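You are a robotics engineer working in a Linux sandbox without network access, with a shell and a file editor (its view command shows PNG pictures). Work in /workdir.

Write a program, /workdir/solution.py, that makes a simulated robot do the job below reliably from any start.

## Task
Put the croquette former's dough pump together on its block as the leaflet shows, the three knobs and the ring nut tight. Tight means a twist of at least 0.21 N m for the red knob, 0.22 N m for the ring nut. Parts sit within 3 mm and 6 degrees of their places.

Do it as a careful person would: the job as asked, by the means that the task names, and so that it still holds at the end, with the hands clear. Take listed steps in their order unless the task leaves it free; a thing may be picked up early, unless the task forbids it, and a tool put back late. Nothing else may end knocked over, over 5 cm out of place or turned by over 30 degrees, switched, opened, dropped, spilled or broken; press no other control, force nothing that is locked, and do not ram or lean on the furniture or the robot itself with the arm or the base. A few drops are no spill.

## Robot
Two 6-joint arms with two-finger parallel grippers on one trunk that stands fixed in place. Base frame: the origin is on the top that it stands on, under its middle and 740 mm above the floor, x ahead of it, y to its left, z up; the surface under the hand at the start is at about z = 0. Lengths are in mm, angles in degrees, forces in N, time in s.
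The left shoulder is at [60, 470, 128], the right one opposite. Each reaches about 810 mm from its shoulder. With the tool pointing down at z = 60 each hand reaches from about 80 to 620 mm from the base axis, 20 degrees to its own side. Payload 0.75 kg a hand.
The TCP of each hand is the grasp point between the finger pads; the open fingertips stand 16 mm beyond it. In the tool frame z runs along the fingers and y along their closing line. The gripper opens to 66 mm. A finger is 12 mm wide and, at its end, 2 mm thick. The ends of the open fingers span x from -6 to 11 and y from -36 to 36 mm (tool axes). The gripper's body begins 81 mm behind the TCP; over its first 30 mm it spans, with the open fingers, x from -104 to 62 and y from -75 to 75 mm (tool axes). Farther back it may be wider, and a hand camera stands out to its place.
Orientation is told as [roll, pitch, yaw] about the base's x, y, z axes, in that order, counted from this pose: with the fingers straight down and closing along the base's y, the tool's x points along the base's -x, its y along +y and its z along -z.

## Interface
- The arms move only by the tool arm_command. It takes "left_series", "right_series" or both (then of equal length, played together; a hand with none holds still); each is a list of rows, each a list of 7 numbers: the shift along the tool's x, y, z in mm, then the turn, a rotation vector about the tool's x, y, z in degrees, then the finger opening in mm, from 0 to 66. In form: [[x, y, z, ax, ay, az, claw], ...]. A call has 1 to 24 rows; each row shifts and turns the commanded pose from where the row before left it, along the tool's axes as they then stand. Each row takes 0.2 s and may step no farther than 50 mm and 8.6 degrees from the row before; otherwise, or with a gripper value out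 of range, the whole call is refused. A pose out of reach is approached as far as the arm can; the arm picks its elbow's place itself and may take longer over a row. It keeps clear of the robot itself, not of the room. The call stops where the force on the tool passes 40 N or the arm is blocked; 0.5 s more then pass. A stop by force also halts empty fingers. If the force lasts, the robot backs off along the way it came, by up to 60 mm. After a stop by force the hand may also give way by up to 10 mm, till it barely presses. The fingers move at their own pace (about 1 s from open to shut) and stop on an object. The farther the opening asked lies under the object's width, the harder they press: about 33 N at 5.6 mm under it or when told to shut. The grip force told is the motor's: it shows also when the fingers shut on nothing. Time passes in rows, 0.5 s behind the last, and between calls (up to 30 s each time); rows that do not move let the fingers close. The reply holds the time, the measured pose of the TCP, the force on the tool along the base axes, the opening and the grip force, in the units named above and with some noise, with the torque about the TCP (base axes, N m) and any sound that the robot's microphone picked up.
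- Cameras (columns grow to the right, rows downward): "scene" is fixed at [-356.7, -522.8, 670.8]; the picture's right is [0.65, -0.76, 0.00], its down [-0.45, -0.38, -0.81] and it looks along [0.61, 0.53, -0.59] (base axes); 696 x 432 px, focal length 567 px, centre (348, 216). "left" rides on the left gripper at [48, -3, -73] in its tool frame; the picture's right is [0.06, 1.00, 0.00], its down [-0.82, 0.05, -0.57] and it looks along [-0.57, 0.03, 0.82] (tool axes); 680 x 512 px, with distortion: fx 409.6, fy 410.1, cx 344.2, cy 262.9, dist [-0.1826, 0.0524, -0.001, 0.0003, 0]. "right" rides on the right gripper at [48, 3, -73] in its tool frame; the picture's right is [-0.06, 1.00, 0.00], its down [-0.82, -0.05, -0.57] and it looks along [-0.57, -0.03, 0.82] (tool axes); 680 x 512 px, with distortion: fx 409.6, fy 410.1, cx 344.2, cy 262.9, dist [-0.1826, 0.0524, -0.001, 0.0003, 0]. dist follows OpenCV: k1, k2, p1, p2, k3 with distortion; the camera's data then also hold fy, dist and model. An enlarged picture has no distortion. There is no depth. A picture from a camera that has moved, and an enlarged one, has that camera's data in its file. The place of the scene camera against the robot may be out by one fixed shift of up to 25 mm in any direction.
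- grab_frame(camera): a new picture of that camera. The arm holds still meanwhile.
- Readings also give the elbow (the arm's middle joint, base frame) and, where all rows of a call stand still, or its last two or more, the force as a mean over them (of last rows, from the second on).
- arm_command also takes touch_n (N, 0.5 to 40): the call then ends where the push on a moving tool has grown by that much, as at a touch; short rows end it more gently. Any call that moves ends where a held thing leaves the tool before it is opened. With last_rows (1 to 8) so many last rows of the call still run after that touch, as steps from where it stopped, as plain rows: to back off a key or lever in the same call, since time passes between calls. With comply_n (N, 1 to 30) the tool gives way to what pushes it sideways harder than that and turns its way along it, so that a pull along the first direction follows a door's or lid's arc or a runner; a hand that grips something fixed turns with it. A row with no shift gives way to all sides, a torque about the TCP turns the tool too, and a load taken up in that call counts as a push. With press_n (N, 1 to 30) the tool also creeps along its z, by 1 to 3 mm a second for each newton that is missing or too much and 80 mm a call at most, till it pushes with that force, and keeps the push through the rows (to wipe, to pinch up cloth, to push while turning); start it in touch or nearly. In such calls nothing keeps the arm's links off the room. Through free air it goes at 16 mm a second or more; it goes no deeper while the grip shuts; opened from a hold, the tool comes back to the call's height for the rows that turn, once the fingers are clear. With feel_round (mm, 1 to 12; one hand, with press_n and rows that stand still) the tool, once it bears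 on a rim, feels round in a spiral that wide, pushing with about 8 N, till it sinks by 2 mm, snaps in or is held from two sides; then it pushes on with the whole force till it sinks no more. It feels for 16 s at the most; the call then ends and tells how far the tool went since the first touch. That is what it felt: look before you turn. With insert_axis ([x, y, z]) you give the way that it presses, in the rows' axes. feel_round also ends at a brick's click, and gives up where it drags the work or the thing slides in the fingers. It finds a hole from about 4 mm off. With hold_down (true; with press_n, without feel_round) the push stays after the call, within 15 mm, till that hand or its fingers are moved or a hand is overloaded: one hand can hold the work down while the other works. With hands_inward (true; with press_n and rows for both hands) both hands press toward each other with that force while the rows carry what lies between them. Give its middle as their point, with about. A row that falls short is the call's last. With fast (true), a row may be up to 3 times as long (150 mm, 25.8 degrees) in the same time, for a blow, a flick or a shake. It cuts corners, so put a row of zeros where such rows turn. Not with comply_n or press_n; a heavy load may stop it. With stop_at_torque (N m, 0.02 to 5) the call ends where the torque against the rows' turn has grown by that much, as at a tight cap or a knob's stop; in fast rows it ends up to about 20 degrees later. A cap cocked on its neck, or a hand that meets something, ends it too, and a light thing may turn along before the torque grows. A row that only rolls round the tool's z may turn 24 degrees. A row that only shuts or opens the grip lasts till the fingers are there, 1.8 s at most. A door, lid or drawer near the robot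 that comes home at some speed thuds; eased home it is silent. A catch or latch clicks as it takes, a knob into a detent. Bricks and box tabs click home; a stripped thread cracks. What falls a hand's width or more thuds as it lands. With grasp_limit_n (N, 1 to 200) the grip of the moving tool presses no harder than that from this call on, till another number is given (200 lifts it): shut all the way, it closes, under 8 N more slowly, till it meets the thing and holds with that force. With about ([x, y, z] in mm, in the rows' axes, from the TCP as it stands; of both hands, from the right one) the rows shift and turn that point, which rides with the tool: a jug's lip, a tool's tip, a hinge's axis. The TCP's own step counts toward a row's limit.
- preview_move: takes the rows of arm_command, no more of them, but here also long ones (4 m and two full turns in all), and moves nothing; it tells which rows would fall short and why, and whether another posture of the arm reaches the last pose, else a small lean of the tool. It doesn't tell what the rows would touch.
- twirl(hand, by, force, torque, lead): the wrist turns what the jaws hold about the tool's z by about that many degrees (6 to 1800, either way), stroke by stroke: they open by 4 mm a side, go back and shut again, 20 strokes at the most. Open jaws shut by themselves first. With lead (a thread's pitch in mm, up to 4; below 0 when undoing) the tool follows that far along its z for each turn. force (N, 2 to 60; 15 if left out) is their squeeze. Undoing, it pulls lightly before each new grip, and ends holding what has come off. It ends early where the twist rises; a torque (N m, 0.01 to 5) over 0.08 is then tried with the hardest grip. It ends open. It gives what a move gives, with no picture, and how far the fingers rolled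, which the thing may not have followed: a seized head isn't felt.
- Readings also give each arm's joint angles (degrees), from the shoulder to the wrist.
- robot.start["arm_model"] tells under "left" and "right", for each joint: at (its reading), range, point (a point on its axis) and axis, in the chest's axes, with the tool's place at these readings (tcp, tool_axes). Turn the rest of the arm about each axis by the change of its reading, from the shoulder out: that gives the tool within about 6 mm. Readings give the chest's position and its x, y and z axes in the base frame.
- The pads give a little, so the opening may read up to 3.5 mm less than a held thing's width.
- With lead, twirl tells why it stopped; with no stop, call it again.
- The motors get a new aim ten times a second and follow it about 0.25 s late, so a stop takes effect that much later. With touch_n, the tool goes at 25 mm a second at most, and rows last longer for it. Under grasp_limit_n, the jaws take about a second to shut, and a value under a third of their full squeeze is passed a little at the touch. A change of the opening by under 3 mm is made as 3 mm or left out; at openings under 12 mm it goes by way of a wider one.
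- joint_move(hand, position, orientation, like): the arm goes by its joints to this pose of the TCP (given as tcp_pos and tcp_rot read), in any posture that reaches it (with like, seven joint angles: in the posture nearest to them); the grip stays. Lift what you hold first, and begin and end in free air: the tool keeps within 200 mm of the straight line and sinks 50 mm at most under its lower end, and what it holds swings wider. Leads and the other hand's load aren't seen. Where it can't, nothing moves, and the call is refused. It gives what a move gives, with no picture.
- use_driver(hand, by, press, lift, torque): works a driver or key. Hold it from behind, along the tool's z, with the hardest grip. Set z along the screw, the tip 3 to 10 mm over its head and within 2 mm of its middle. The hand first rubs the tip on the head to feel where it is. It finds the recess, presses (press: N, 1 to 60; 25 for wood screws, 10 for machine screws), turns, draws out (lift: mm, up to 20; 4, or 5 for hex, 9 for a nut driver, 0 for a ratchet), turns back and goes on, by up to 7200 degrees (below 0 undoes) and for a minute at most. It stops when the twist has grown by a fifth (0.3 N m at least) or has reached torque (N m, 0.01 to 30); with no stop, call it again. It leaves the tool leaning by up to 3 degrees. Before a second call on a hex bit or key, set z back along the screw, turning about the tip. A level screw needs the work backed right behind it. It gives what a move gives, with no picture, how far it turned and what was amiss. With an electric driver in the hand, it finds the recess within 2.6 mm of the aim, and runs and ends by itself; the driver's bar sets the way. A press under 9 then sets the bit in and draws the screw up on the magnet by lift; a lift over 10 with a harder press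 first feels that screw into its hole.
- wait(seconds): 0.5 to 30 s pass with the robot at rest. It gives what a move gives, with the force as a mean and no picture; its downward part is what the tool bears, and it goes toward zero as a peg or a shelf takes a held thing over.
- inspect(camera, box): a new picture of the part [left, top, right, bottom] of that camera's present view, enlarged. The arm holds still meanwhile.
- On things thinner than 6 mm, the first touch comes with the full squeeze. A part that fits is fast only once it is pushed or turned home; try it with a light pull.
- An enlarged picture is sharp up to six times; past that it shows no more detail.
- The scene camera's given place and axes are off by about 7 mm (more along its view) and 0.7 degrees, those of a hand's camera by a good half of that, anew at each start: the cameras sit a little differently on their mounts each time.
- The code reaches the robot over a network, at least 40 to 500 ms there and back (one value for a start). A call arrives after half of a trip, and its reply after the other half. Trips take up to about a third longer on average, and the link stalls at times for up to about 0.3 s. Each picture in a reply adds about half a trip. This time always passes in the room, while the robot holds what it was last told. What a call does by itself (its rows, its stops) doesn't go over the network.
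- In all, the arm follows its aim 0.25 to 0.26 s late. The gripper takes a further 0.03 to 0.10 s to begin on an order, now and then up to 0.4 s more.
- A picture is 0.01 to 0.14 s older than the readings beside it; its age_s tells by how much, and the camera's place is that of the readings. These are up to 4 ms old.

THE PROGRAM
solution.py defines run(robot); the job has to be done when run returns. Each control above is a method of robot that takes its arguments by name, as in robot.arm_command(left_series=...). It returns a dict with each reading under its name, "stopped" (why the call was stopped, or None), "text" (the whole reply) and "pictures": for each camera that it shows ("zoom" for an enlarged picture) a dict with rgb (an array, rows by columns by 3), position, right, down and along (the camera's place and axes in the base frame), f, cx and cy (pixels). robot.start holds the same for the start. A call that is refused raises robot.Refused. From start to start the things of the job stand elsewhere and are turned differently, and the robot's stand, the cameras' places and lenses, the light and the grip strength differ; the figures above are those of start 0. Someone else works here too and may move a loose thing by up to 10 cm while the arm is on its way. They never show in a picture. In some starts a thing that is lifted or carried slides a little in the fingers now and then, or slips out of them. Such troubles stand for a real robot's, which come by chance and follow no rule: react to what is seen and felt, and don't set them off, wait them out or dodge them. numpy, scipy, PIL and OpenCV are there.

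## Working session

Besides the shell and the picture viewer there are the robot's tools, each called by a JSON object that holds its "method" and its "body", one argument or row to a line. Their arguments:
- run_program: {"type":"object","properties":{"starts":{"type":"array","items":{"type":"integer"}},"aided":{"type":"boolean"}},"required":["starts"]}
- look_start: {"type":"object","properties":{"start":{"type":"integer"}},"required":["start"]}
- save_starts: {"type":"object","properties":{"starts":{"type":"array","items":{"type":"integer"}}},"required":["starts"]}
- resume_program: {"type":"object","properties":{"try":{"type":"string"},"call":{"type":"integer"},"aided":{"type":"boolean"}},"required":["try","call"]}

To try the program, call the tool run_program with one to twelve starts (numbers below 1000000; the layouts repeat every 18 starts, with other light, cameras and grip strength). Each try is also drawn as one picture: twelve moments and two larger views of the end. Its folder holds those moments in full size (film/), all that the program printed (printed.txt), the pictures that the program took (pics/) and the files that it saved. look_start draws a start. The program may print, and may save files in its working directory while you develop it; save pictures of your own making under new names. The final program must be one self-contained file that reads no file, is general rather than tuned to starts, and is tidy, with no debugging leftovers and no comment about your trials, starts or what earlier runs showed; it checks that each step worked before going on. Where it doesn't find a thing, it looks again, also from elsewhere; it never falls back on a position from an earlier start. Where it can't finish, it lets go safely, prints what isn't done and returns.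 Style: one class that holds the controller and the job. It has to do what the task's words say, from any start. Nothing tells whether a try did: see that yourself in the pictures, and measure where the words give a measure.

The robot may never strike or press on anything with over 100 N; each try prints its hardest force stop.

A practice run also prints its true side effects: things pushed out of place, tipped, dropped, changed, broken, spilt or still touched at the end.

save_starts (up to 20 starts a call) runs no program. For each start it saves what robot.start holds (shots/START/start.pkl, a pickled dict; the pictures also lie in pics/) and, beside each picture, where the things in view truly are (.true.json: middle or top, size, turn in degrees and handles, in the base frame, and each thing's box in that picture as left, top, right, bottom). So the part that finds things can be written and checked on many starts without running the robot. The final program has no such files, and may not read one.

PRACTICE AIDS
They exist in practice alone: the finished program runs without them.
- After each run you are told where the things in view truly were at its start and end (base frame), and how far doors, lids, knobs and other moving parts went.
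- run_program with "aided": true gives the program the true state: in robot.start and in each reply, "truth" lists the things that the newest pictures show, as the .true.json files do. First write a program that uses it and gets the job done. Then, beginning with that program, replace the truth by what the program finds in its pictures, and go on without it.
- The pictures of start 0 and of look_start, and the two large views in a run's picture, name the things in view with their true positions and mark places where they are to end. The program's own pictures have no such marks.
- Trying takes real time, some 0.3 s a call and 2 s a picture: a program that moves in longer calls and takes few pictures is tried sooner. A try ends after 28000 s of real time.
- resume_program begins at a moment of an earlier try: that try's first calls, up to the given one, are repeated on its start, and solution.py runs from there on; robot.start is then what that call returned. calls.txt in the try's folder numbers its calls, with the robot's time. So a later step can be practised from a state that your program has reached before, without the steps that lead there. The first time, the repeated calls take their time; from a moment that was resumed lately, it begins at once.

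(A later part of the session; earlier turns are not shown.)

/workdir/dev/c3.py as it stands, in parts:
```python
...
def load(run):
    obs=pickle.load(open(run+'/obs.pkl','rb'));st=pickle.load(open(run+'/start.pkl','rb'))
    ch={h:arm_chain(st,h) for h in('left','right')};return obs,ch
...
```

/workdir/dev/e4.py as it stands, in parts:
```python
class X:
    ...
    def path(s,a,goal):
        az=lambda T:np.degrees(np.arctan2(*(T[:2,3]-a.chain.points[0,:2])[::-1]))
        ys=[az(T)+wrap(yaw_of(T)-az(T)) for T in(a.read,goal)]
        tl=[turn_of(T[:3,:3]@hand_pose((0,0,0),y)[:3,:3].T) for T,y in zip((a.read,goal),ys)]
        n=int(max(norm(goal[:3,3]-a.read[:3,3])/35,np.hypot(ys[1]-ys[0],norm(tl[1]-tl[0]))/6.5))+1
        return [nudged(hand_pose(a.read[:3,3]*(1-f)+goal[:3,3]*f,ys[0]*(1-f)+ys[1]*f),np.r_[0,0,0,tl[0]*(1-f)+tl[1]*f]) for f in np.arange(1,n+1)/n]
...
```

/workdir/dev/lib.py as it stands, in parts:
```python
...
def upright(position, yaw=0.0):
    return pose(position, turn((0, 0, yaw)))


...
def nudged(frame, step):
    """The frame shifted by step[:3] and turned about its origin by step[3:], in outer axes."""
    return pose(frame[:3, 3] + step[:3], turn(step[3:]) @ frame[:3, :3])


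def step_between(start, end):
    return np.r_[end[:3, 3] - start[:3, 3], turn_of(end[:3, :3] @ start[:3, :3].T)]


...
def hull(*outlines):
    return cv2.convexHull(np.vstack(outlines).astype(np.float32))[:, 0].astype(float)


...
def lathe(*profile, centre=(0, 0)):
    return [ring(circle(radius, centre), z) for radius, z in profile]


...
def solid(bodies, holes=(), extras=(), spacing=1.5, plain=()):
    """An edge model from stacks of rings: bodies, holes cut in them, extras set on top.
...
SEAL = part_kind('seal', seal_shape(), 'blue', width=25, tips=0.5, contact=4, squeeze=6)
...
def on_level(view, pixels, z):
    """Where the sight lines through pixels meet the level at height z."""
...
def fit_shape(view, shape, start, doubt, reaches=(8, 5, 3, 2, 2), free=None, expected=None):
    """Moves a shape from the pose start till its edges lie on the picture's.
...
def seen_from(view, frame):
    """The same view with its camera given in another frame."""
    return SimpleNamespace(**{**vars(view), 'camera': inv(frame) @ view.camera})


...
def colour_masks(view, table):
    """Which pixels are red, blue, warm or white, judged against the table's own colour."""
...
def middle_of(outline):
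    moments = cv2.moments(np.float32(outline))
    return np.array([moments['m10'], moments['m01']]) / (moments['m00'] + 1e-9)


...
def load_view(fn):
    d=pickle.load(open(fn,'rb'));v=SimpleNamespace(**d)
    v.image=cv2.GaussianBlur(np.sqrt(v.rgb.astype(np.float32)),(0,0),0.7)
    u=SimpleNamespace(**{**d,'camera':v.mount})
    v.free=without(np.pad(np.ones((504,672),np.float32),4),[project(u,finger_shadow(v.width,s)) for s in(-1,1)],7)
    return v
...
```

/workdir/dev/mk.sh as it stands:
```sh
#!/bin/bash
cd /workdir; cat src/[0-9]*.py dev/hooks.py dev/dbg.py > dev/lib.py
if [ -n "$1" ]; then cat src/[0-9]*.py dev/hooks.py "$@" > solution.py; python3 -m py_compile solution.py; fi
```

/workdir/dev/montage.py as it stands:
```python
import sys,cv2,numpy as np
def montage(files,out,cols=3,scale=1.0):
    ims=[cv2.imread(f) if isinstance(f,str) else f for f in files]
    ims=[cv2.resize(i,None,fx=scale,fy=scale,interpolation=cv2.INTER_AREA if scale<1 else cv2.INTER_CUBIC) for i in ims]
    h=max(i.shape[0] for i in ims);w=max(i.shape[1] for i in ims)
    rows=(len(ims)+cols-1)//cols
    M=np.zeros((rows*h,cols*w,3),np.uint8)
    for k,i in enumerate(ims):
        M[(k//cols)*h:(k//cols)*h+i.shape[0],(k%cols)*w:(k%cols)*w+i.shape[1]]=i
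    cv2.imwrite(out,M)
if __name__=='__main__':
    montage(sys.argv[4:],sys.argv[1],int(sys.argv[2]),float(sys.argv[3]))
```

View /workdir/start0/pics/000_scene.png

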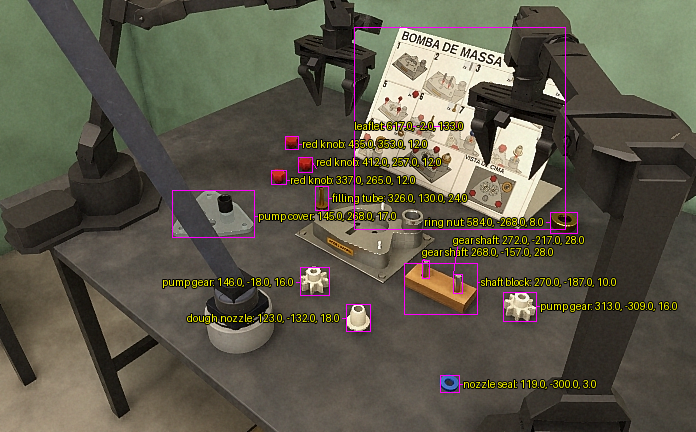

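```bash
cd /workdir && ls runs/015_start2 | head -30 && grep -n "" runs/015_start2/out.txt | sed -n '95,230p' | cut -c1-230
```

```text
calls.txt
film
film.png
o019.jpg
o020.jpg
o021.jpg
o022.jpg
o023.jpg
o024.jpg
o025.jpg
o026.jpg
o027.jpg
o028.jpg
o029.jpg
o030.jpg
o031.jpg
o032.jpg
o033.jpg
o034.jpg
o035.jpg
o036.jpg
o037.jpg
o038.jpg
o039.jpg
o040.jpg
o041.jpg
o042.jpg
o043.jpg
o044.jpg
o045.jpg
95:[52 124s] move left [267.92   1.88  87.16] err [-0.44  1.   -1.15  0.29  0.16 -0.42] F [-0.1, -0.4, -0.7] w 27.4  
96:[53 124s] picture 20 left grain 0.044
97:[53 124s] load cover 0.92 259 [ 0.17  0.04  0.15 -0.22  0.14 -0.5 ] tool [267.92   1.88  87.16]
98:[53 124s]   truth cover in block [-3.86  1.84 74.  ] [57.0, 92.0] yaw -90.0 tilt 0 est-true [-0.23 -0.79  1.4 ] est tilt 0.6
99:[53 124s] block here 0.99 143 [ 0.12 -0.24  0.79  0.13 -0.1   0.01]
100:[53 124s] miss [-0.75  1.46 -2.01  0.29  0.48  0.07]
101:[54 126s] move left [266.27   0.86  86.7 ] err [-2.17  0.3  -0.5   0.23  0.14  0.07] F [0.8, -0.8, -1.8] w 27.4  
102:[55 128s] move left [268.76  -1.94  90.21] err [ 0.32 -2.5   3.02 -0.45 -0.29 -0.04] F [0.3, -2.2, -2.9] w 27.4  
103:[56 129s] move left [268.12   1.47  84.74] err [-0.32  0.91 -2.45 -0.11  0.18 -0.14] F [2.3, -4.6, -1.3] w 27.4  
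104:[57 130s] move left [267.97  -0.14  86.71] err [-0.47 -0.7  -0.48  0.23 -0.09 -0.03] F [-1.3, 2.9, -1.1] w 27.4  
105:[57 130s] STATE 57 over cover
106:[58 133s] move left [269.1    1.03  67.43] err [ 0.66  0.47  3.23  0.01 -0.09 -0.04] F [0.5, -1.7, 8.9] w 27.4  
107:[58 133s] foot  [-47.24   0.14  38.94   0.14  -0.19  -0.03]
108:[59 135s] fingers 38 38.2 0.0 
109:[60 137s] move left [268.9    1.79 102.52] err [-0.1   0.76  1.2   0.18  0.08  0.02] F [0.4, -0.7, -2.1] w 38.2  
110:[61 137s] picture 21 left grain 0.049
111:[61 137s] seen 0.82 310 [-48.2    0.18  39.94   0.57   0.73  -0.17]
112:[61 137s]   truth cover in block [-2.87 -0.16 55.  ] [38.0, 72.0] yaw -90.0 tilt 0 est-true [-0.62  0.04  1.37] est tilt 0.9
113:[61 137s] STATE 61 done cover
114:[62 137s] preview_move {} every row is in reach
115:[62 137s] chosen knob left cost 0.0 0 0 -60.0 [368.52 453.56   0.  ] [364.03  -0.51  53.5 ]
116:[63 143s] move left [369.6  454.62  63.74] err [ 1.09  1.06 -0.26 -0.41  0.07  0.06] F [-0.3, -0.2, 0.8] w 46.4  
117:[64 143s] picture 22 left grain 0.044
118:[64 143s] examine knob 0.73 177 [-0.2  -0.78  1.07 -0.01 -0.15  0.46]
119:[65 146s] move left [368.85 452.67  28.55] err [ 0.53 -0.11  0.48 -0.15  0.07  0.13] F [0.4, 0.3, 1.2] w 46.4  
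120:[66 147s] move left [369.45 452.44  25.74] err [ 1.13 -0.34  0.67 -0.06  0.07  0.13] F [0.5, -0.6, 1.8] w 46.4  
121:[67 148s] move left [368.96 452.7   24.97] err [ 0.64 -0.08 -0.1   0.14 -0.13 -0.18] F [2.5, -0.9, -1.6] w 46.4  
122:[68 150s] fingers 0 29.2 32.8 
123:[69 152s] move left [369.52 451.92  48.33] err [ 0.77 -0.76  0.53 -0.18 -0.5  -0.28] F [1.0, 0.5, -2.7] w 29.2  
124:[71 158s] move left [362.29  -2.61  94.07] err [-2.03 -1.46  4.17 -0.17  0.04 -0.13] F [2.8, -3.0, 0.7] w 29.2  
125:[72 160s] move left [364.44  -0.81  80.41] err [ 0.11  0.33 -3.49  0.23  0.14 -0.14] F [0.0, -0.6, 1.2] w 29.2  
126:[73 160s] picture 23 left grain 0.059
127:[73 160s] load knob 0.83 123 [-1.06  0.1   1.06 -0.1  -3.36  0.21] tool [364.44  -0.81  80.41]
128:[73 160s]   truth knob in block [50.14  0.75 66.  ] [54.0, 79.0] yaw -89.0 tilt 3 est-true [ 0.21 -0.66  0.94] est tilt 3.1
129:[73 160s] block here 1.00 51 [ 0.29 -0.    0.06  0.02 -0.   -0.12]
130:[73 160s] miss [ 0.39 -0.32 -4.61 -2.65 -1.61 -0.15]
131:[74 163s] move left [364.15  -1.82  83.75] err [-0.6  -0.18 -1.25  0.04 -0.06  0.38] F [-2.7, 5.0, -1.6] w 29.2  
132:[75 163s] picture 24 left grain 0.060
133:[75 163s] load knob 0.83 121 [-0.29  0.03  0.14 -0.13 -0.38  0.4 ] tool [364.15  -1.82  83.75]
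134:[75 163s]   truth knob in block [49.13 -0.25 70.  ] [58.0, 81.0] yaw -88.0 tilt 0 est-true [ 0.67 -0.22  0.16] est tilt 0.4
135:[75 163s] block here 1.00 54 [ 0.23 -0.    0.05  0.02 -0.   -0.11]
136:[75 163s] miss [-0.35 -0.4  -1.39 -0.24 -0.34  0.38]
137:[75 163s] STATE 75 over knob
138:[76 166s] move left [364.36  -1.42  79.1 ] err [-0.28  0.11  3.47 -0.03 -0.11  0.28] F [-0.1, -1.2, 8.6] w 29.2  
139:[76 166s] foot  [49.99 -0.02 54.02 -0.01 -0.12  1.35]
140:[77 166s] picture 25 left grain 0.060
141:[77 166s] seen 0.80 115 [50.19 -0.36 54.18 -1.41 -0.99  1.28]
142:[77 166s]   truth knob in block [50.13 -0.25 65.  ] [53.0, 77.0] yaw -89.0 tilt 1 est-true [-0.15  0.17  0.68] est tilt 1.7
143:[77 166s] STATE 77 on thread
144:[78 169s] roll 120 did 120.2 q6 -123.3 shift [-0.41 -0.4  -0.71] M [-0.06, -0.16, 0.07] F [-3.5, 4.9, 4.1] w 29.2 32.9  
145:[79 170s] fingers 40 40.3 0.2 
146:[80 173s] roll -240 did -239.1 q6 115.7 shift [  1.14   1.91 -13.63] M [-0.05, 0.0, -0.02] F [-0.2, -1.3, 0.0] w 40.3 0.1  
147:[81 175s] move left [365.55  -2.31  76.47] err [ 0.91 -0.78 -1.24  0.2   0.    0.18] F [0.0, 0.5, -1.4] w 40.3  
148:[82 176s] move left [363.68  -0.72  76.89] err [-0.97  0.81 -0.82 -0.06  0.16  0.08] F [4.5, -6.2, 0.1] w 40.3  
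149:[83 178s] move left [364.15  -1.93  77.81] err [-0.49 -0.39  0.09  0.01 -0.12 -0.03] F [-2.2, 2.8, 0.1] w 40.3  
150:[83 178s] foot  [ 49.56   0.65  52.8    3.84  -6.88 120.11]
151:[84 178s] picture 26 left grain 0.060
152:[84 178s] seen 0.52 126 [ 50.2    0.97  54.2    2.44  -7.65 119.28]
153:[84 178s]   truth knob in block [50.13 -0.25 65.  ] [53.0, 76.0] yaw 150.0 tilt 0 est-true [-0.23 -0.08  0.62] est tilt 6.7
154:[85 180s] fingers 0 29.9 9.5 
155:[86 183s] roll 240 did 239.2 q6 -123.5 shift [ 0.89  0.43 -0.61] M [-0.11, -0.05, 0.01] F [-4.4, 7.0, 0.5] w 29.9 9.5  
156:[87 185s] fingers 40 40.0 0.0 
157:[88 188s] roll -240 did -239.1 q6 114.9 shift [-0.   -1.92 -5.43] M [0.05, 0.05, 0.0] F [2.5, -4.0, 0.2] w 40.0 0.1  
158:[89 189s] move left [365.37  -1.61  75.47] err [ 0.73 -0.07 -1.42  0.04  0.27 -0.25] F [4.8, -6.9, 0.0] w 40.0  
159:[90 191s] fingers 0 29.9 10.4 
160:[91 194s] roll 240 did 239.2 q6 -124.7 shift [-0.81 -0.71  1.02] M [0.12, 0.0, 0.08] F [3.2, -8.4, 0.5] w 29.9 10.0  
161:[92 197s] fingers 40 40.0 0.0 
162:[93 200s] roll -240 did -239.2 q6 114.2 shift [0.51 0.2  2.53] M [-0.04, -0.03, -0.04] F [-0.6, 1.5, -0.7] w 40.0 0.0  
163:[94 201s] move left [365.28  -1.62  78.54] err [ 0.63 -0.08  2.48 -0.32  0.01  0.14] F [4.9, -5.7, 0.5] w 40.0  
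164:[95 202s] move left [363.15  -1.94  72.09] err [-1.49 -0.41 -3.97  0.11 -0.03  0.15] F [-2.4, 3.4, 0.4] w 40.0  
165:[96 204s] move left [365.47  -1.71  77.81] err [ 0.82 -0.18  1.75 -0.02 -0.07  0.15] F [-4.3, 7.3, -1.5] w 40.0  
166:[97 205s] move left [364.75  -2.12  77.79] err [ 0.11 -0.58  1.74  0.05  0.   -0.45] F [-0.9, 0.5, -0.8] w 40.0  
167:[98 207s] fingers 0 29.9 10.2 
168:[99 210s] roll 240 did 239.4 q6 -125.4 shift [ 1.64  1.19 -0.54] M [-0.03, -0.08, 0.1] F [2.0, -1.7, -6.7] w 29.9 9.3  
169:[100 212s] fingers 40 40.0 0.1 
170:[101 215s] roll -240 did -239.2 q6 113.4 shift [-1.53 -1.8   5.04] M [0.05, -0.02, -0.03] F [1.6, -2.3, 0.1] w 40.0 0.0  
171:[102 217s] move left [364.99   0.39  72.74] err [ 0.35  1.92 -2.48  0.32  0.25  0.2 ] F [-1.8, 4.4, -0.1] w 40.0  
172:[103 218s] move left [366.09  -1.42  75.32] err [ 1.44  0.12  0.1  -0.2  -0.   -0.12] F [-3.7, 5.7, 0.0] w 40.0  
173:[104 219s] move left [362.57  -0.74  74.19] err [-2.08  0.8  -1.03  0.07  0.06 -0.11] F [4.2, -7.8, 0.1] w 40.0  
174:[105 220s] move left [364.55  -2.83  75.94] err [-0.09 -1.3   0.72 -0.16 -0.27  0.07] F [-3.2, 5.7, -0.6] w 40.0  
175:[105 220s] foot  [ 50.05  -0.34  50.92   3.51  -6.65 117.61]
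176:[106 220s] picture 27 left grain 0.059
177:[106 220s] seen 0.52 128 [ 50.51   0.32  51.75   2.43  -7.81 117.57]
178:[106 220s]   truth knob in block [50.13 -0.25 62.  ] [51.0, 74.0] yaw 149.0 tilt 0 est-true [ 0.05 -0.76  1.17] est tilt 6.8
179:[107 223s] fingers 0 29.9 9.8 
180:[108 227s] roll 240 did 239.4 q6 -125.9 shift [-0.3   0.4  -1.42] M [0.07, -0.03, 0.07] F [-0.8, 0.4, 2.2] w 29.9 10.2  
181:[109 228s] fingers 40 40.0 0.1 
182:[110 231s] roll -240 did -239.2 q6 112.9 shift [ 2.2  -1.8  -2.15] M [0.06, 0.02, -0.01] F [2.0, -3.1, 1.2] w 40.0 0.1  
183:[111 232s] move left [365.06  -2.82  73.91] err [ 0.42 -1.29 -0.49 -0.14  0.07  0.36] F [4.1, -6.9, 0.5] w 40.0  
184:[112 233s] move left [364.77  -2.13  74.82] err [ 0.12 -0.59  0.43 -0.18 -0.03 -0.34] F [4.8, -7.2, 0.0] w 40.0  
185:[113 235s] fingers 0 29.9 9.5 
186:[114 238s] roll 240 did 239.1 q6 -126.5 shift [0.   0.08 0.35] M [-0.02, -0.07, 0.06] F [1.5, -1.9, 0.8] w 29.9 9.3  
187:[115 239s] fingers 40 40.0 0.1 
188:[116 242s] roll -240 did -238.6 q6 111.7 shift [-1.21  0.11  1.97] M [0.0, -0.04, -0.01] F [-1.5, 2.3, -0.9] w 40.0 0.1  
189:[117 244s] move left [365.87  -2.33  75.55] err [ 1.23 -0.79  1.99 -0.31 -0.24  0.05] F [0.2, 1.4, 0.8] w 40.0  
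190:[118 245s] move left [364.18   0.08  72.33] err [-0.46  1.61 -1.23  0.4   0.23  0.08] F [-1.4, 2.7, 0.3] w 40.0  
191:[119 246s] move left [364.67  -1.32  72.07] err [ 0.03  0.21 -1.49  0.12  0.18 -0.03] F [-2.6, 3.8, -0.3] w 40.0  
192:[120 248s] fingers 0 29.9 9.3 
193:[121 252s] roll 240 did 239.6 q6 -128.3 shift [-0.22 -0.19  0.06] M [0.11, 0.01, 0.07] F [0.1, -0.2, 4.2] w 29.9 9.8  
194:[122 253s] fingers 40 39.6 0.1 
195:[123 256s] roll -240 did -239.0 q6 110.5 shift [-1.2   0.3  -1.73] M [0.03, 0.02, -0.03] F [3.0, -2.7, 1.0] w 39.6 0.1  
196:[124 257s] move left [363.87  -0.    71.47] err [-0.78  1.53 -1.26  0.78  0.51 -0.11] F [1.5, -0.2, -0.9] w 39.6  
197:[125 259s] move left [365.28  -1.83  74.34] err [ 0.63 -0.29  1.61 -0.28 -0.07 -0.06] F [2.7, -4.8, 0.3] w 39.6  
198:[126 260s] move left [364.07  -0.83  69.47] err [-0.57  0.7  -3.26  0.27  0.02  0.16] F [-1.4, 3.5, -0.9] w 39.6  
199:[127 261s] move left [364.96  -2.54  73.44] err [ 0.32 -1.    0.71 -0.19 -0.26  0.14] F [-3.4, 5.4, -1.0] w 39.6  
200:[127 261s] foot  [ 50.49  -0.07  48.42   3.41  -6.46 114.81]
201:[128 261s] picture 28 left grain 0.057
202:[128 261s] seen 0.54 131 [ 50.52   0.71  49.06   2.31  -7.46 115.87]
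203:[128 261s]   truth knob in block [50.13 -0.25 60.  ] [48.0, 71.0] yaw 146.0 tilt 0 est-true [ 0.06 -0.3   0.48] est tilt 6.5
204:[129 263s] fingers 0 29.9 10.1 
205:[130 266s] roll 240 did 239.8 q6 -129.1 shift [ 0.31  0.4  -0.4 ] M [0.12, 0.01, 0.03] F [-0.2, -1.0, 4.1] w 29.9 10.0  
206:[131 268s] fingers 40 40.0 0.1 
207:[132 271s] roll -240 did -239.3 q6 109.9 shift [ 0.9  -1.1  -0.46] M [0.02, 0.04, -0.02] F [-1.1, 0.7, -0.2] w 40.0 0.0  
208:[133 272s] move left [363.46  -2.25  73.15] err [-1.18 -0.71  1.26 -0.32 -0.18  0.14] F [5.5, -6.4, 1.3] w 40.0  
209:[134 274s] move left [364.36  -2.44  74.65] err [-0.29 -0.91  2.76 -0.15 -0.44  0.14] F [-3.0, 5.5, -0.3] w 40.0  
210:[135 275s] move left [363.57  -0.52  68.69] err [-1.08  1.02 -3.21  0.6   0.49 -0.32] F [0.4, 0.0, 0.8] w 40.0  
211:[136 277s] move left [365.87  -2.63  72.44] err [ 1.22 -1.1   0.54 -0.16 -0.3   0.24] F [4.0, -7.2, -0.3] w 40.0  
212:[137 278s] fingers 0 29.9 10.0 
213:[138 282s] roll 240 did 239.8 q6 -129.7 shift [ 0.11  0.1  -0.99] M [-0.1, -0.03, 0.06] F [-0.2, -1.4, 0.5] w 29.9 10.0  
214:[139 283s] fingers 40 40.0 0.0 
215:[140 286s] roll -240 did -239.3 q6 109.5 shift [ 0.82  0.29 -0.24] M [0.05, -0.02, -0.02] F [4.0, -6.3, 0.6] w 40.0 0.1  
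216:[141 287s] move left [364.67  -2.43  73.44] err [ 0.02 -0.9   2.37 -0.25 -0.12  0.06] F [-4.1, 6.2, -0.9] w 40.0  
217:[142 288s] move left [363.47  -2.03  70.19] err [-1.18 -0.5  -0.88 -0.08  0.25 -0.12] F [1.2, -1.2, 1.2] w 40.0  
218:[143 290s] move left [367.2   -0.71  71.79] err [2.56 0.82 0.73 0.02 0.04 0.07] F [-2.0, 4.9, -1.1] w 40.0  
219:[144 291s] move left [366.39  -1.22  69.29] err [ 1.75  0.31 -1.77  0.02  0.05  0.07] F [3.5, -5.5, -0.9] w 40.0  
220:[145 293s] fingers 0 29.9 9.6 
221:[146 295s] roll 240 did 142.9 q6 -33.3 shift [-0.72 -0.92  0.06] M [-0.03, -0.01, -0.26] F [-1.2, 3.0, 0.2] w 29.9 10.0 stopped in row 8 (left hand): the torque grew by the amount asked; the commanded pose is now the measured 
222:[146 295s] total 2178.632209889863
223:[146 295s] foot  [ 50.    -0.41  45.65  -0.94   1.3  -28.89]
224:[147 295s] picture 29 left grain 0.064
225:[147 295s] seen 0.82 126 [ 50.09  -0.91  46.39  -0.89   0.77 -32.26]
226:[147 295s]   truth knob in block [50.13 -0.25 57.  ] [46.0, 69.0] yaw -122.0 tilt 0 est-true [ 0.15 -0.53  0.89] est tilt 1.2
227:[148 297s] fingers 40 40.0 0.1 
228:[149 299s] roll -60 did -59.9 q6 26.9 shift [ 0.29 -1.3   0.45] M [0.05, -0.01, -0.03] F [1.5, -1.8, 0.6] w 40.0 0.2  
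229:[150 300s] move left [366.19  -1.42  63.04] err [ 1.55  0.12 -8.02  0.24  0.27  0.67] F [-3.1, 5.3, 0.1] w 40.0  
230:[151 302s] move left [366.29  -1.12  66.55] err [ 1.65  0.42 -4.52  0.27  0.13  0.67] F [1.9, -1.7, -2.1] w 40.0  
```

```bash
cd /workdir && cat dev/dbg.py dev/showv.py dev/fake.py dev/fake2.py; grep -h -B1 -A1 -E "examine (seal|ring nut|nozzle)|load (seal|ring nut|nozzle)" runs/014_start*/out.txt | grep -E "picture|examine|load" | cut -c1-150; grep -h twirl runs/014_start4/out.txt | cut -c1-500
```

```text
import pickle,sys,glob,os
np.set_printoptions(precision=2,suppress=True,linewidth=170)
DIST=np.array([-0.1826,0.0524,-0.001,0.0003,0])
def read_pose(r,h): return pose(r[h+'_tcp_pos'],Rotation.from_euler('xyz',r[h+'_tcp_rot'],degrees=True).as_matrix()@FINGERS_DOWN)
def pic_pose(p): return pose(p['position'],Rotation.from_matrix(np.c_[p['right'],p['down'],p['along']]).as_matrix())
def simple_view(p,camera):
    image=cv2.GaussianBlur(np.sqrt(p['rgb'].astype(np.float32)),(0,0),0.7)
    dark=cv2.dilate(cv2.morphologyEx((image.mean(2)<5.8).astype(np.uint8),cv2.MORPH_OPEN,np.ones((21,21))),np.ones((15,15)))
    free=(1-dark).astype(np.float32);free[:4]=free[-4:]=0;free[:,:4]=free[:,-4:]=0
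    g=np.linalg.norm(image[:,2:]-image[:,:-2],axis=2)
    return SimpleNamespace(rgb=p['rgb'],image=image,free=free,camera=camera,grain=max(.03,np.median(g)*.7),focal=np.array([p['f'],p.get('fy',p['f'])]),centre=np.array([p['cx'],p['cy']])-.5,distortion=DIST if 'dist' in p else np.zeros(5))
def overlay(view,items,scale=1,free=None):
    im=cv2.resize(np.ascontiguousarray(view.rgb[...,::-1]),None,fx=scale,fy=scale,interpolation=cv2.INTER_CUBIC)
    for k,(shape,frame) in enumerate(items):
        _,px,_=edge_pixels(view,shape,frame,view.free if free is None else free)
        for u in px: cv2.circle(im,tuple(np.round(((u+.5)*scale-.5)*16).astype(int)),8,[(0,255,0),(255,0,255),(255,255,0),(0,128,255)][k%4],-1,cv2.LINE_AA,4)
    return im
def load_view(fn):
    d=pickle.load(open(fn,'rb'));v=SimpleNamespace(**d)
    v.image=cv2.GaussianBlur(np.sqrt(v.rgb.astype(np.float32)),(0,0),0.7)
    u=SimpleNamespace(**{**d,'camera':v.mount})
    v.free=without(np.pad(np.ones((504,672),np.float32),4),[project(u,finger_shadow(v.width,s)) for s in(-1,1)],7)
    return v
def load_run(run):
    c=pickle.load(open(run+'/calib.pkl','rb'));V=[load_view(f) for f in sorted(glob.glob(run+'/v*.pkl'))]
    for v in V: v.arm=c['arms'][v.hand];v.camera=PumpJob.camera_at(v.arm,v.angles)
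    return c,V
import sys,pickle
from montage import montage
# showv.py cols scale run n1 n2 ... [run n1 ...]
ims=[];run=None
for a in sys.argv[3:]:
    if not a.isdigit(): run=a;continue
    ims.append(pickle.load(open('%s/v%03d.pkl'%(run,int(a)),'rb'))['rgb'][...,::-1].copy())
montage(ims,'/workdir/view/a.png',int(sys.argv[1]),float(sys.argv[2]))
# kinematic stand-in to catch coding errors offline
import sys,pickle,os
sys.path.insert(0,'/workdir');os.makedirs('/tmp/fake',exist_ok=True);os.chdir('/tmp/fake')
from solution import *
class Fake:
    class Refused(Exception): pass
    def __init__(s,n=3):
        s.start=pickle.load(open(f'/workdir/shots/{n}/start.pkl','rb'));s.r=dict(s.start);s.T={h:read_pose(s.r,h) for h in('left','right')};s.ch={h:arm_chain(s.start,h) for h in s.T};s.t=0
    def arm_command(s,**k):
        for h in s.T:
            q=np.array(s.r[h+'_joint angles'])
            for row in k.get(h+'_series',[]):
                assert norm(row[:3])<=50 and norm(row[3:6])<=8.6
                s.T[h]=s.T[h]@pose(row[:3],turn(row[3:6]));q[JOINTS]=solve_angles(s.ch[h],s.T[h],q[JOINTS]);s.r[h+'_gripper_width']=row[6];s.t+=.2
            s.r[h+'_joint angles']=q;s.r[h+'_tcp_pos']=s.T[h][:3,3];s.r[h+'_tcp_rot']=Rotation.from_matrix(s.T[h][:3,:3]@FINGERS_DOWN).as_euler('xyz',degrees=True)
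        s.t+=.5;s.r['t']=s.t;return dict(s.r)
    def grab_frame(s,camera): return s.start
    def preview_move(s,**k): return dict(text='')
if __name__=='__main__':
    f=Fake();s=PumpJob(Spy(f));s.block=upright((258,51,0));L,R=s.arms;s.park(L)
    for a in(R,L):
        s.look_round(a,SURVEY);s.gauge_arm(a);s.park(a)
    print(open('out.txt').read())
from fake import *
import solution
run=sys.argv[1];n=int(run.split('start')[1])
f=Fake(n);s=PumpJob(Spy(f));c=pickle.load(open('/workdir/'+run+'/calib.pkl','rb'));s.block=c['block'];s.gauge=np.eye(4)
sys.path.insert(0,'/workdir/dev');import lib
_,V=lib.load_run('/workdir/'+run);S=V[:4]+V[9:13];s.leaflet=find_leaflet(S);s.parts=s.spot(S,ON_TABLE)
s.parts+=[SimpleNamespace(kind=SHAFT,frame=s.loose(HOLDER)[0].frame@pose((*hole,4)),home=None,grip=None,hole=hole) for hole in HOLDER_HOLES]
print([(p.kind.name,*p.frame[:2,3].round().tolist()) for p in s.parts])
for kind,spots,z,entry in STEPS:
    T=[SimpleNamespace(frame=s.block@upright((*xy,z),0),rise=entry-z+5,keyed=kind is COVER,index=i) for i,xy in enumerate(spots)]
    while T:
        t0=time.time();O=s.options(s.loose(kind),T,bool(kind.pitch));o=s.choose(O)
        if o is None: print(kind.name,'none',len(O));break
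        print(kind.name,o.arm.name,'%.1f'%o.cost,o.yaw,o.pitch,o.end_yaw,o.part.frame[:2,3].round(),o.target.index,'%.1fs'%(time.time()-t0),O.index(o))
        g=grasp_pose(kind,o.part.frame,o.yaw,o.pitch);s.travel(o.arm,s.hover_over(o.arm,kind,g));s.move(o.arm,g);o.arm.held=o.part;o.part.grip=inv(g)@o.part.frame
        s.travel(o.arm,lifted(s.holding_at(o.arm,o.target.frame,o.target.keyed,o.end_yaw),o.target.rise));o.arm.held=None
        o.part.home=o.target;o.part.frame=o.target.frame;T=[t for t in T if t is not o.target]
[59 115s] picture 23 right grain 0.049
[59 115s] examine seal 0.80 225 [-0.63 -0.87  2.31  0.13 -0.04 -0.  ]
[67 129s] picture 24 right grain 0.052
[67 129s] load seal 0.29 62 [-0.33  0.1  -1.02 -0.02 -1.08  0.66] tool [354.8  -75.29 116.73]
[78 145s] picture 26 right grain 0.039
[78 145s] examine nozzle 0.79 309 [-0.29 -0.01  0.19  0.05 -0.19  2.46]
[85 157s] picture 27 right grain 0.049
[85 157s] load nozzle 0.85 191 [-0.29 -0.01  1.04  0.13  0.63 -0.7 ] tool [355.93 -76.43 127.41]
[95 171s] picture 29 right grain 0.043
[95 171s] examine ring nut 0.80 336 [ 0.07  0.64 -0.77  0.14  0.01  2.42]
[103 185s] picture 30 right grain 0.051
[103 185s] load ring nut 0.66 220 [-0.45  0.01 -1.45 -0.01  0.47  2.13] tool [353.5  -77.18 116.74]
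[59 117s] picture 22 right grain 0.070
[59 117s] examine seal 0.77 217 [-0.71  0.66  3.86  0.15 -0.07 -0.4 ]
[66 130s] picture 23 right grain 0.089
[66 130s] load seal 0.47 97 [-1.35  0.29  0.79 -0.04  1.11  0.82] tool [347.3  -70.6  116.92]
[76 144s] picture 25 right grain 0.089
[76 144s] examine nozzle 0.68 269 [-1.38  0.99 -0.47  0.24 -0.04  3.68]
[83 155s] picture 26 right grain 0.083
[83 155s] load nozzle 0.75 164 [-0.91  0.35 -0.17 -0.22  0.34 -0.94] tool [346.7  -69.77 126.14]
[91 168s] picture 28 right grain 0.072
[91 168s] examine ring nut 0.77 320 [ 0.59  0.52 -1.09  0.04  0.02  0.98]
[99 182s] picture 29 right grain 0.090
[99 182s] load ring nut 0.68 227 [-0.97  0.29 -0.86 -0.06 -0.15 -2.79] tool [345.24 -72.81 118.24]
[110 239s] twirl {'hand': 'right', 'by': 360, 'force': 15, 'torque': 0.28, 'lead': 2.0} t: 238.6 | right_tcp_pos: [348.5, -79.3, 92.2] | right_force: [-0.9, -1.0, 0.9] | right_mean force: [-1.29, -1.36, 0.37] | right_wrist_torque: [0.07, 0.03, 0.02] | right_gripper_width: 66.1 | right_grasp_force: 0.1 | fingers rolled: 360.0 | strokes: 4
[112 276s] twirl {'hand': 'right', 'by': 360, 'force': 15, 'torque': 0.28, 'lead': 2.0} t: 276.0 | right_tcp_pos: [348.3, -77.8, 83.5] | right_force: [1.3, 1.9, -0.1] | right_mean force: [0.99, 1.37, 0.05] | right_wrist_torque: [-0.02, 0.01, -0.02] | right_gripper_width: 66.1 | right_grasp_force: 0.2 | fingers rolled: 360.0 | strokes: 4
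[114 307s] twirl {'hand': 'right', 'by': 360, 'force': 15, 'torque': 0.28, 'lead': 2.0} t: 306.9 | right_tcp_pos: [346.9, -81.2, 78.4] | right_force: [2.3, 2.6, -0.4] | right_mean force: [2.0, 2.4, 1.12] | right_wrist_torque: [-0.06, 0.02, 0.03] | right_gripper_width: 65.7 | right_grasp_force: 0.1 | fingers rolled: 360.0 | strokes: 4
[116 321s] twirl {'hand': 'right', 'by': 360, 'force': 15, 'torque': 0.28, 'lead': 2.0} t: 321.0 | right_tcp_pos: [346.9, -80.5, 79.5] | right_force: [1.6, 1.0, 0.1] | right_mean force: [0.27, 0.93, 0.16] | right_wrist_torque: [-0.01, -0.06, 0.01] | right_gripper_width: 65.7 | right_grasp_force: 0.0 | fingers rolled: 18.0 | strokes: 2 | stopped: the twist at the wrist rose to the torque asked for
```

```bash
cd /workdir && grep -h -E "load knob" runs/01[2-5]_start*/out.txt | cut -c1-150; python3 - <<'E'
import json,glob
d=json.load(open(sorted(glob.glob('shots/0/pics/*scene.true.json')+glob.glob('shots/0/*scene.true.json'))[0]))
for t in (d if isinstance(d,list) else d.get('things',d)): print(t)
E
```

```text
[173 321s] load knob 0.57 82 [ 0.2   0.27 -1.67 -0.51  0.63  1.66] tool [363.45  -1.46  85.85]
[66 135s] load knob 0.75 134 [-0.78  0.28  1.23 -0.03 -0.54 -0.21] tool [257.79 120.54  83.73]
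[71 160s] load knob 0.84 121 [-0.63  0.11 -0.23  0.15 -0.82  0.38] tool [365.23  -1.37  84.88]
[73 160s] load knob 0.83 123 [-1.06  0.1   1.06 -0.1  -3.36  0.21] tool [364.44  -0.81  80.41]
[75 163s] load knob 0.83 121 [-0.29  0.03  0.14 -0.13 -0.38  0.4 ] tool [364.15  -1.82  83.75]
[199 371s] load knob 0.81 134 [-1.89 -0.37  1.67  0.08 -0.7  -0.63] tool [266.27 -68.73  83.41]
[201 374s] load knob 0.81 134 [-0.02 -0.03  0.03  0.11  0.   -0.08] tool [264.19 -70.39  85.06]
[64 136s] load knob 0.78 134 [-0.77  0.26  0.9  -0.15 -0.29  0.04] tool [310.49  51.3   84.13]
[177 313s] load knob 0.73 138 [0.46 0.26 1.41 0.36 0.13 0.85] tool [211.86 119.81  83.01]
{'name': 'gear shaft', 'centre': [268.0, -157.0, 28.0], 'size': [10.0, 10.0, 47.0], 'yaw': -87.0, 'tilt': 0, 'foot_top_z': [4.0, 51.0], 'box': [422, 260, 429, 278]}
{'name': 'pump gear', 'centre': [313.0, -309.0, 16.0], 'size': [49.0, 49.0, 32.0], 'yaw': 154.0, 'tilt': 0, 'foot_top_z': [0.0, 32.0], 'box': [503, 292, 536, 321]}
{'name': 'gear shaft', 'centre': [272.0, -217.0, 28.0], 'size': [10.0, 10.0, 47.0], 'yaw': -87.0, 'tilt': 0, 'foot_top_z': [4.0, 51.0], 'box': [453, 274, 462, 293]}
{'name': 'pump gear', 'centre': [146.0, -18.0, 16.0], 'size': [49.0, 49.0, 32.0], 'yaw': 122.0, 'tilt': 0, 'foot_top_z': [0.0, 32.0], 'box': [300, 267, 329, 295]}
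{'name': 'pump cover', 'centre': [145.0, 268.0, 17.0], 'size': [170.0, 141.0, 34.0], 'yaw': 81.0, 'tilt': 0, 'foot_top_z': [0.0, 34.0], 'box': [172, 190, 254, 237]}
{'name': 'filling tube', 'centre': [326.0, 130.0, 24.0], 'size': [26.0, 26.0, 48.0], 'yaw': 161.0, 'tilt': 0, 'foot_top_z': [0.0, 48.0], 'box': [315, 186, 328, 210]}
{'name': 'nozzle seal', 'centre': [119.0, -300.0, 3.0], 'size': [25.0, 25.0, 5.0], 'yaw': -151.0, 'tilt': 0, 'foot_top_z': [0.0, 5.0], 'box': [440, 375, 459, 392]}
{'name': 'dough nozzle', 'centre': [123.0, -132.0, 18.0], 'size': [36.0, 36.0, 36.0], 'yaw': -121.0, 'tilt': 0, 'foot_top_z': [0.0, 36.0], 'box': [346, 304, 370, 331]}
{'name': 'red knob', 'centre': [337.0, 265.0, 12.0], 'size': [30.0, 31.0, 23.0], 'yaw': 37.0, 'tilt': 0, 'foot_top_z': [0.0, 23.0], 'box': [271, 170, 286, 184]}
{'name': 'red knob', 'centre': [412.0, 257.0, 12.0], 'size': [30.0, 31.0, 23.0], 'yaw': 120.0, 'tilt': 0, 'foot_top_z': [0.0, 23.0], 'box': [298, 157, 312, 172]}
{'name': 'red knob', 'centre': [465.0, 353.0, 12.0], 'size': [30.0, 31.0, 23.0], 'yaw': -119.0, 'tilt': 0, 'foot_top_z': [0.0, 23.0], 'box': [285, 136, 298, 149]}
{'name': 'ring nut', 'centre': [584.0, -268.0, 8.0], 'size': [48.0, 48.0, 16.0], 'yaw': 153.0, 'tilt': 0, 'foot_top_z': [0.0, 16.0], 'box': [550, 212, 577, 233]}
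{'name': 'shaft block', 'centre': [270.0, -187.0, 10.0], 'size': [110.0, 45.0, 20.0], 'yaw': -87.0, 'tilt': 0, 'foot_top_z': [0.0, 20.0], 'box': [404, 263, 477, 314]}
{'name': 'leaflet', 'centre': [617.0, -2.0, 133.0], 'size': [420.0, 193.0, 265.0], 'yaw': -92.0, 'tilt': 0, 'foot_top_z': [0.0, 265.0], 'box': [354, 27, 565, 229]}
```

```bash
cd /workdir && bash dev/mk.sh && cat > dev/g1.py <<'E'
import sys;sys.path.insert(0,'/workdir/dev')
from lib import *
from montage import montage
ims=[]
for run,n in(('014_start4',23),('014_start4',24),('014_start5',23),('014_start4',25),('014_start4',29),('014_start4',30)):
    v=pickle.load(open('runs/%s/v%03d.pkl'%(run,n),'rb'));ims.append(v['rgb'][200:480,200:480,::-1].copy())
montage(ims,'view/a.png',3,2.0)
E
python3 dev/g1.py
```

```text
(no output)
```

View /workdir/view/a.png

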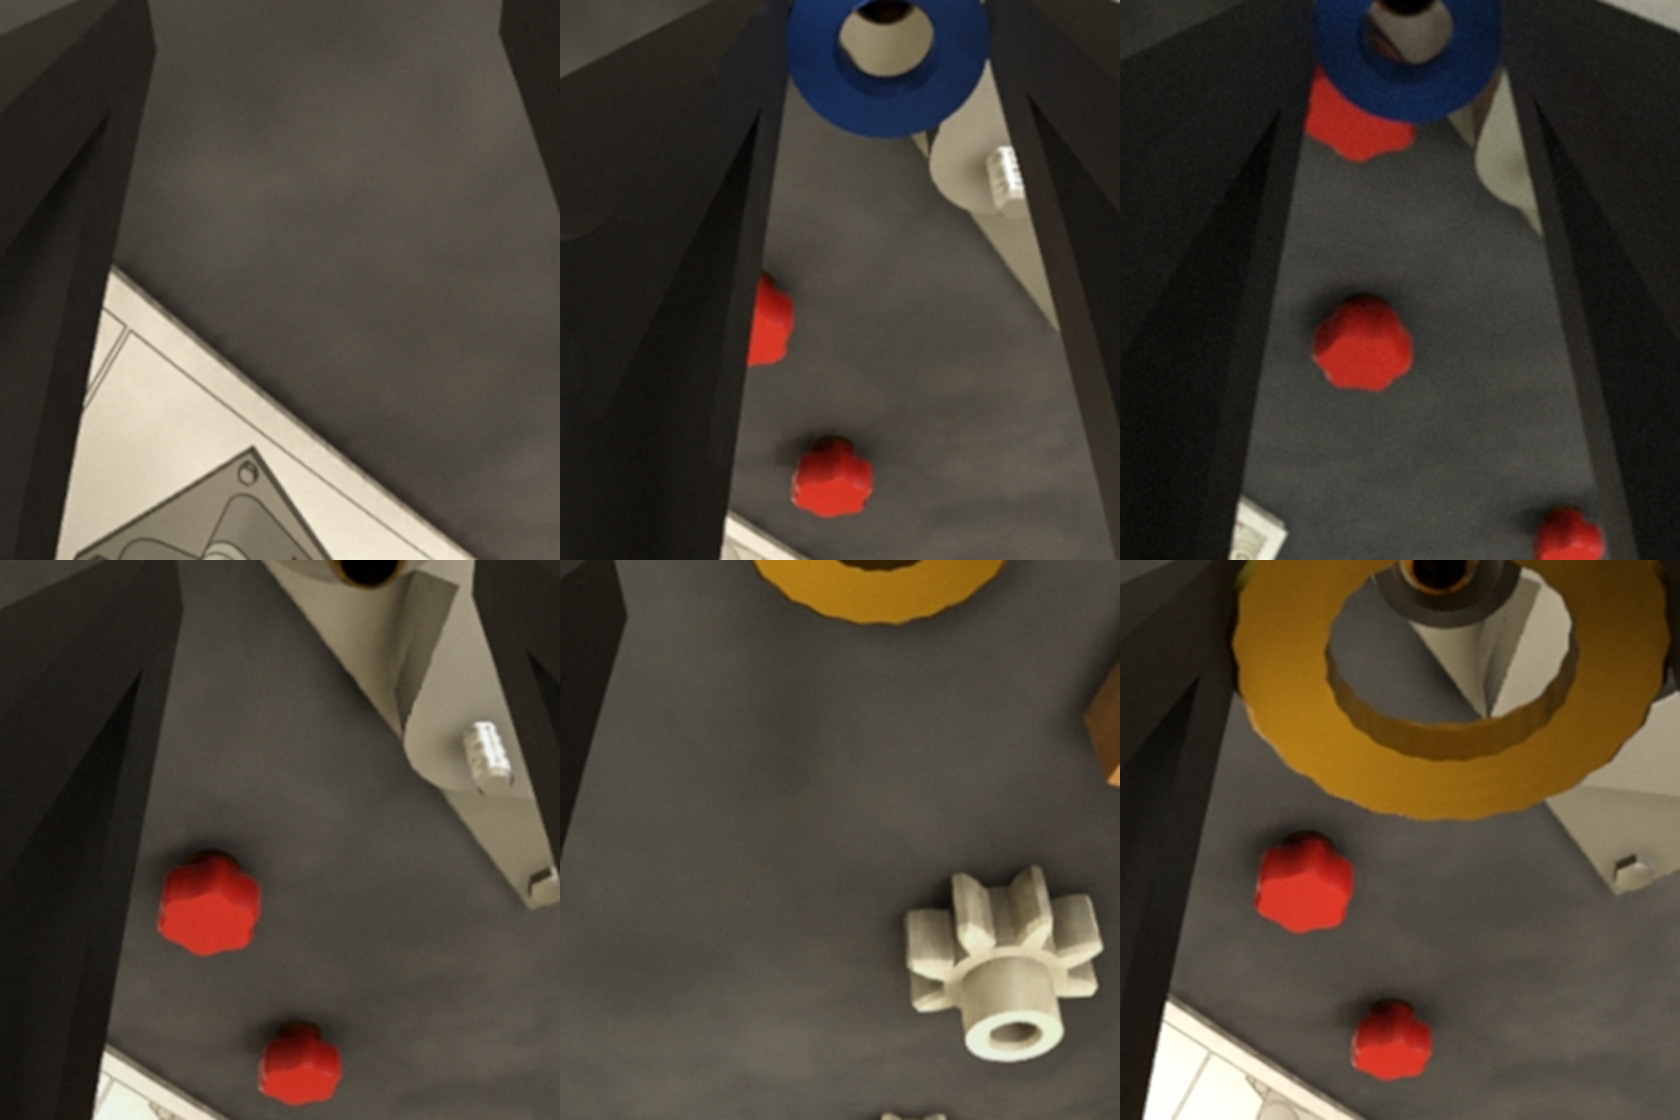

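```bash
cd /workdir && cat > dev/g1.py <<'E'
import sys;sys.path.insert(0,'/workdir/dev')
from lib import *
from montage import montage
ims=[]
for run,n in(('014_start4',23),('014_start4',24),('014_start5',23),('014_start4',25),('014_start4',29),('014_start4',30)):
    im=cv2.imread('runs/%s/o%03d.jpg'%(run,n));ims.append(im[90:480,330:720].copy())
montage(ims,'view/a.png',3,1.4)
E
python3 dev/g1.py
```

```text
(no output)
```

View /workdir/view/a.png

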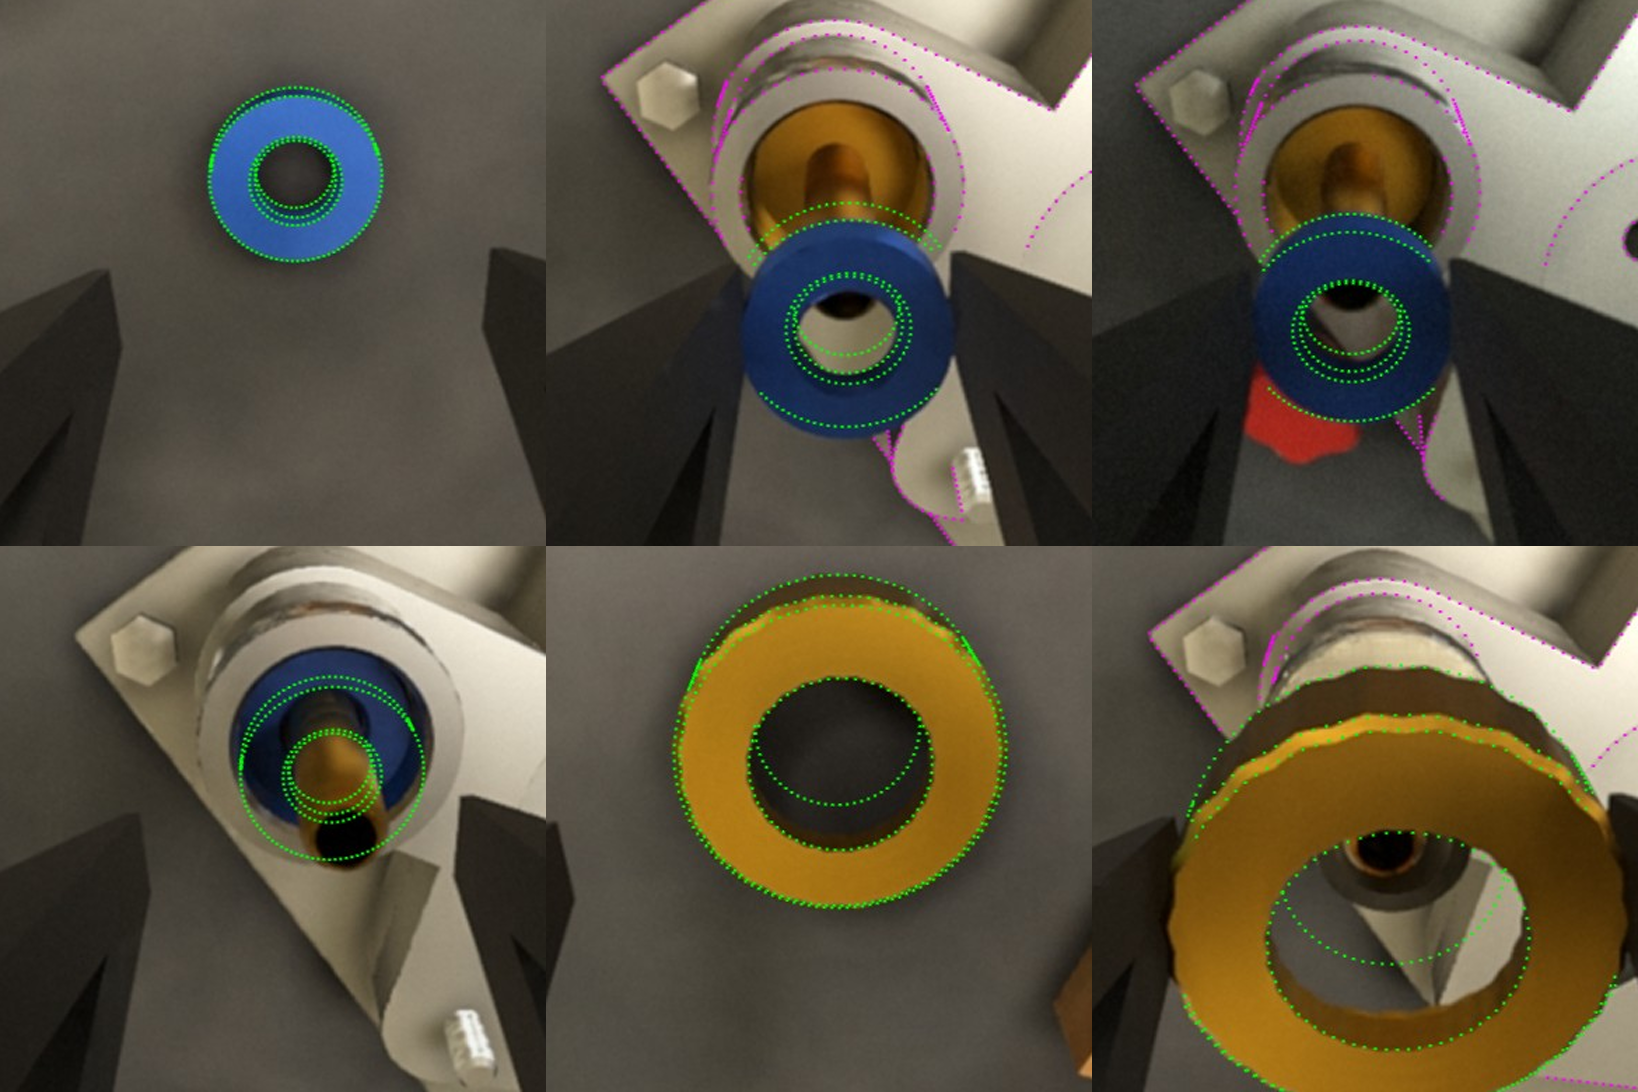

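```bash
cd /workdir && cat > dev/g2.py <<'E'
import sys;sys.path.insert(0,'/workdir/dev')
from lib import *
from scipy.optimize import minimize
def blue_start(v,kind,z):
    m=colour_masks(v,v.free)[kind.colour]*(v.free>0)
    c=max(cv2.findContours(m,cv2.RETR_EXTERNAL,cv2.CHAIN_APPROX_SIMPLE)[0],key=cv2.contourArea)
    return upright((*on_level(v,middle_of(hull(c[:,0])),z+kind.shape.height/2)[0,:2],z))
T=[load_view('runs/%s/v%03d.pkl'%a) for a in(('014_start4',23),('014_start5',22))]
H=[load_view('runs/%s/v%03d.pkl'%a) for a in(('014_start4',24),('014_start5',23))]
def best(v,shape,g):
    fs=[fit_shape(seen_from(v,v.tool),shape,nudged(g,np.r_[dx,0,dz,0,0,0]),(2,0.6,2,0.6,2,3),(6,4,3,2,2),expected=g) for dx in(-3,-1.5,0,1.5,3) for dz in(-2,0,2)]
    return max(fs,key=lambda f:f.count)
for R,r,c,d,h in((12.4,5.85,6.65,1,5),(12.6,5.85,6.65,1,5),(12.6,5.7,6.75,1,5),(12.6,5.9,6.9,1,5),(12.6,5.7,6.75,1,4.6),(12.7,5.8,6.9,1.2,5),(12.6,5.7,6.9,1.5,5),(12.6,5.6,6.8,1.2,5)):
    sh=solid([lathe((R,0),(R,h))],[lathe((r,0),(r,h-d),(c,h))],spacing=0.8)
    o=[]
    for v in T:
        s=blue_start(v,SEAL,0);f=fit_shape(v,sh,s,(4,4,3,.25,.25,8),(9,5,3,2,2));o.append('T %.2f z%.1f'%(f.support,f.frame[2,3]))
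    for v in H:
        t=time.time();f=best(v,sh,v.held);o.append('H %.2f %s %.1fs'%(f.support,np.r_[f.frame[:3,3],step_between(v.held,f.frame)[4]].round(1),time.time()-t))
    print(R,r,c,d,h,*o)
E
python3 dev/g2.py
```

```text
12.4 5.85 6.65 1 5 T 0.79 z2.5 T 0.76 z4.3 H 0.62 [-0.8  0.1 18.1 -1.9] 0.2s H 0.50 [ 1.   0.2 18.2  1.2] 0.2s
12.6 5.85 6.65 1 5 T 0.78 z0.7 T 0.82 z2.5 H 0.64 [-1.2  0.1 18.7 -1.2] 0.2s H 0.51 [ 0.5  0.2 19.1  1.5] 0.2s
12.6 5.7 6.75 1 5 T 0.76 z0.6 T 0.73 z2.4 H 0.61 [-1.   0.1 18.4 -1.1] 0.2s H 0.49 [-0.3  0.5 20.6  0.3] 0.2s
12.6 5.9 6.9 1 5 T 0.75 z0.6 T 0.72 z2.4 H 0.62 [-1.1  0.2 18.7 -1.1] 0.2s H 0.50 [ 0.6  0.1 19.2  1.5] 0.3s
12.6 5.7 6.75 1 4.6 T 0.76 z1.1 T 0.76 z2.9 H 0.60 [-0.8  0.1 17.8 -1. ] 0.2s H 0.50 [ 1.3  0.1 17.4  2.6] 0.2s
12.7 5.8 6.9 1.2 5 T 0.74 z-0.4 T 0.75 z1.5 H 0.58 [-1.4  0.1 19.1 -0.9] 0.3s H 0.50 [-0.4  0.3 20.9  0.9] 0.2s
12.6 5.7 6.9 1.5 5 T 0.74 z0.7 T 0.71 z2.5 H 0.55 [-1.2  0.1 18.8 -1.3] 0.2s H 0.47 [-0.2  0.4 20.5  0.7] 0.2s
12.6 5.6 6.8 1.2 5 T 0.74 z0.6 T 0.71 z2.5 H 0.53 [-0.8  0.  18.3 -0.9] 0.2s H 0.53 [-0.   0.4 20.2  0.4] 0.3s
```

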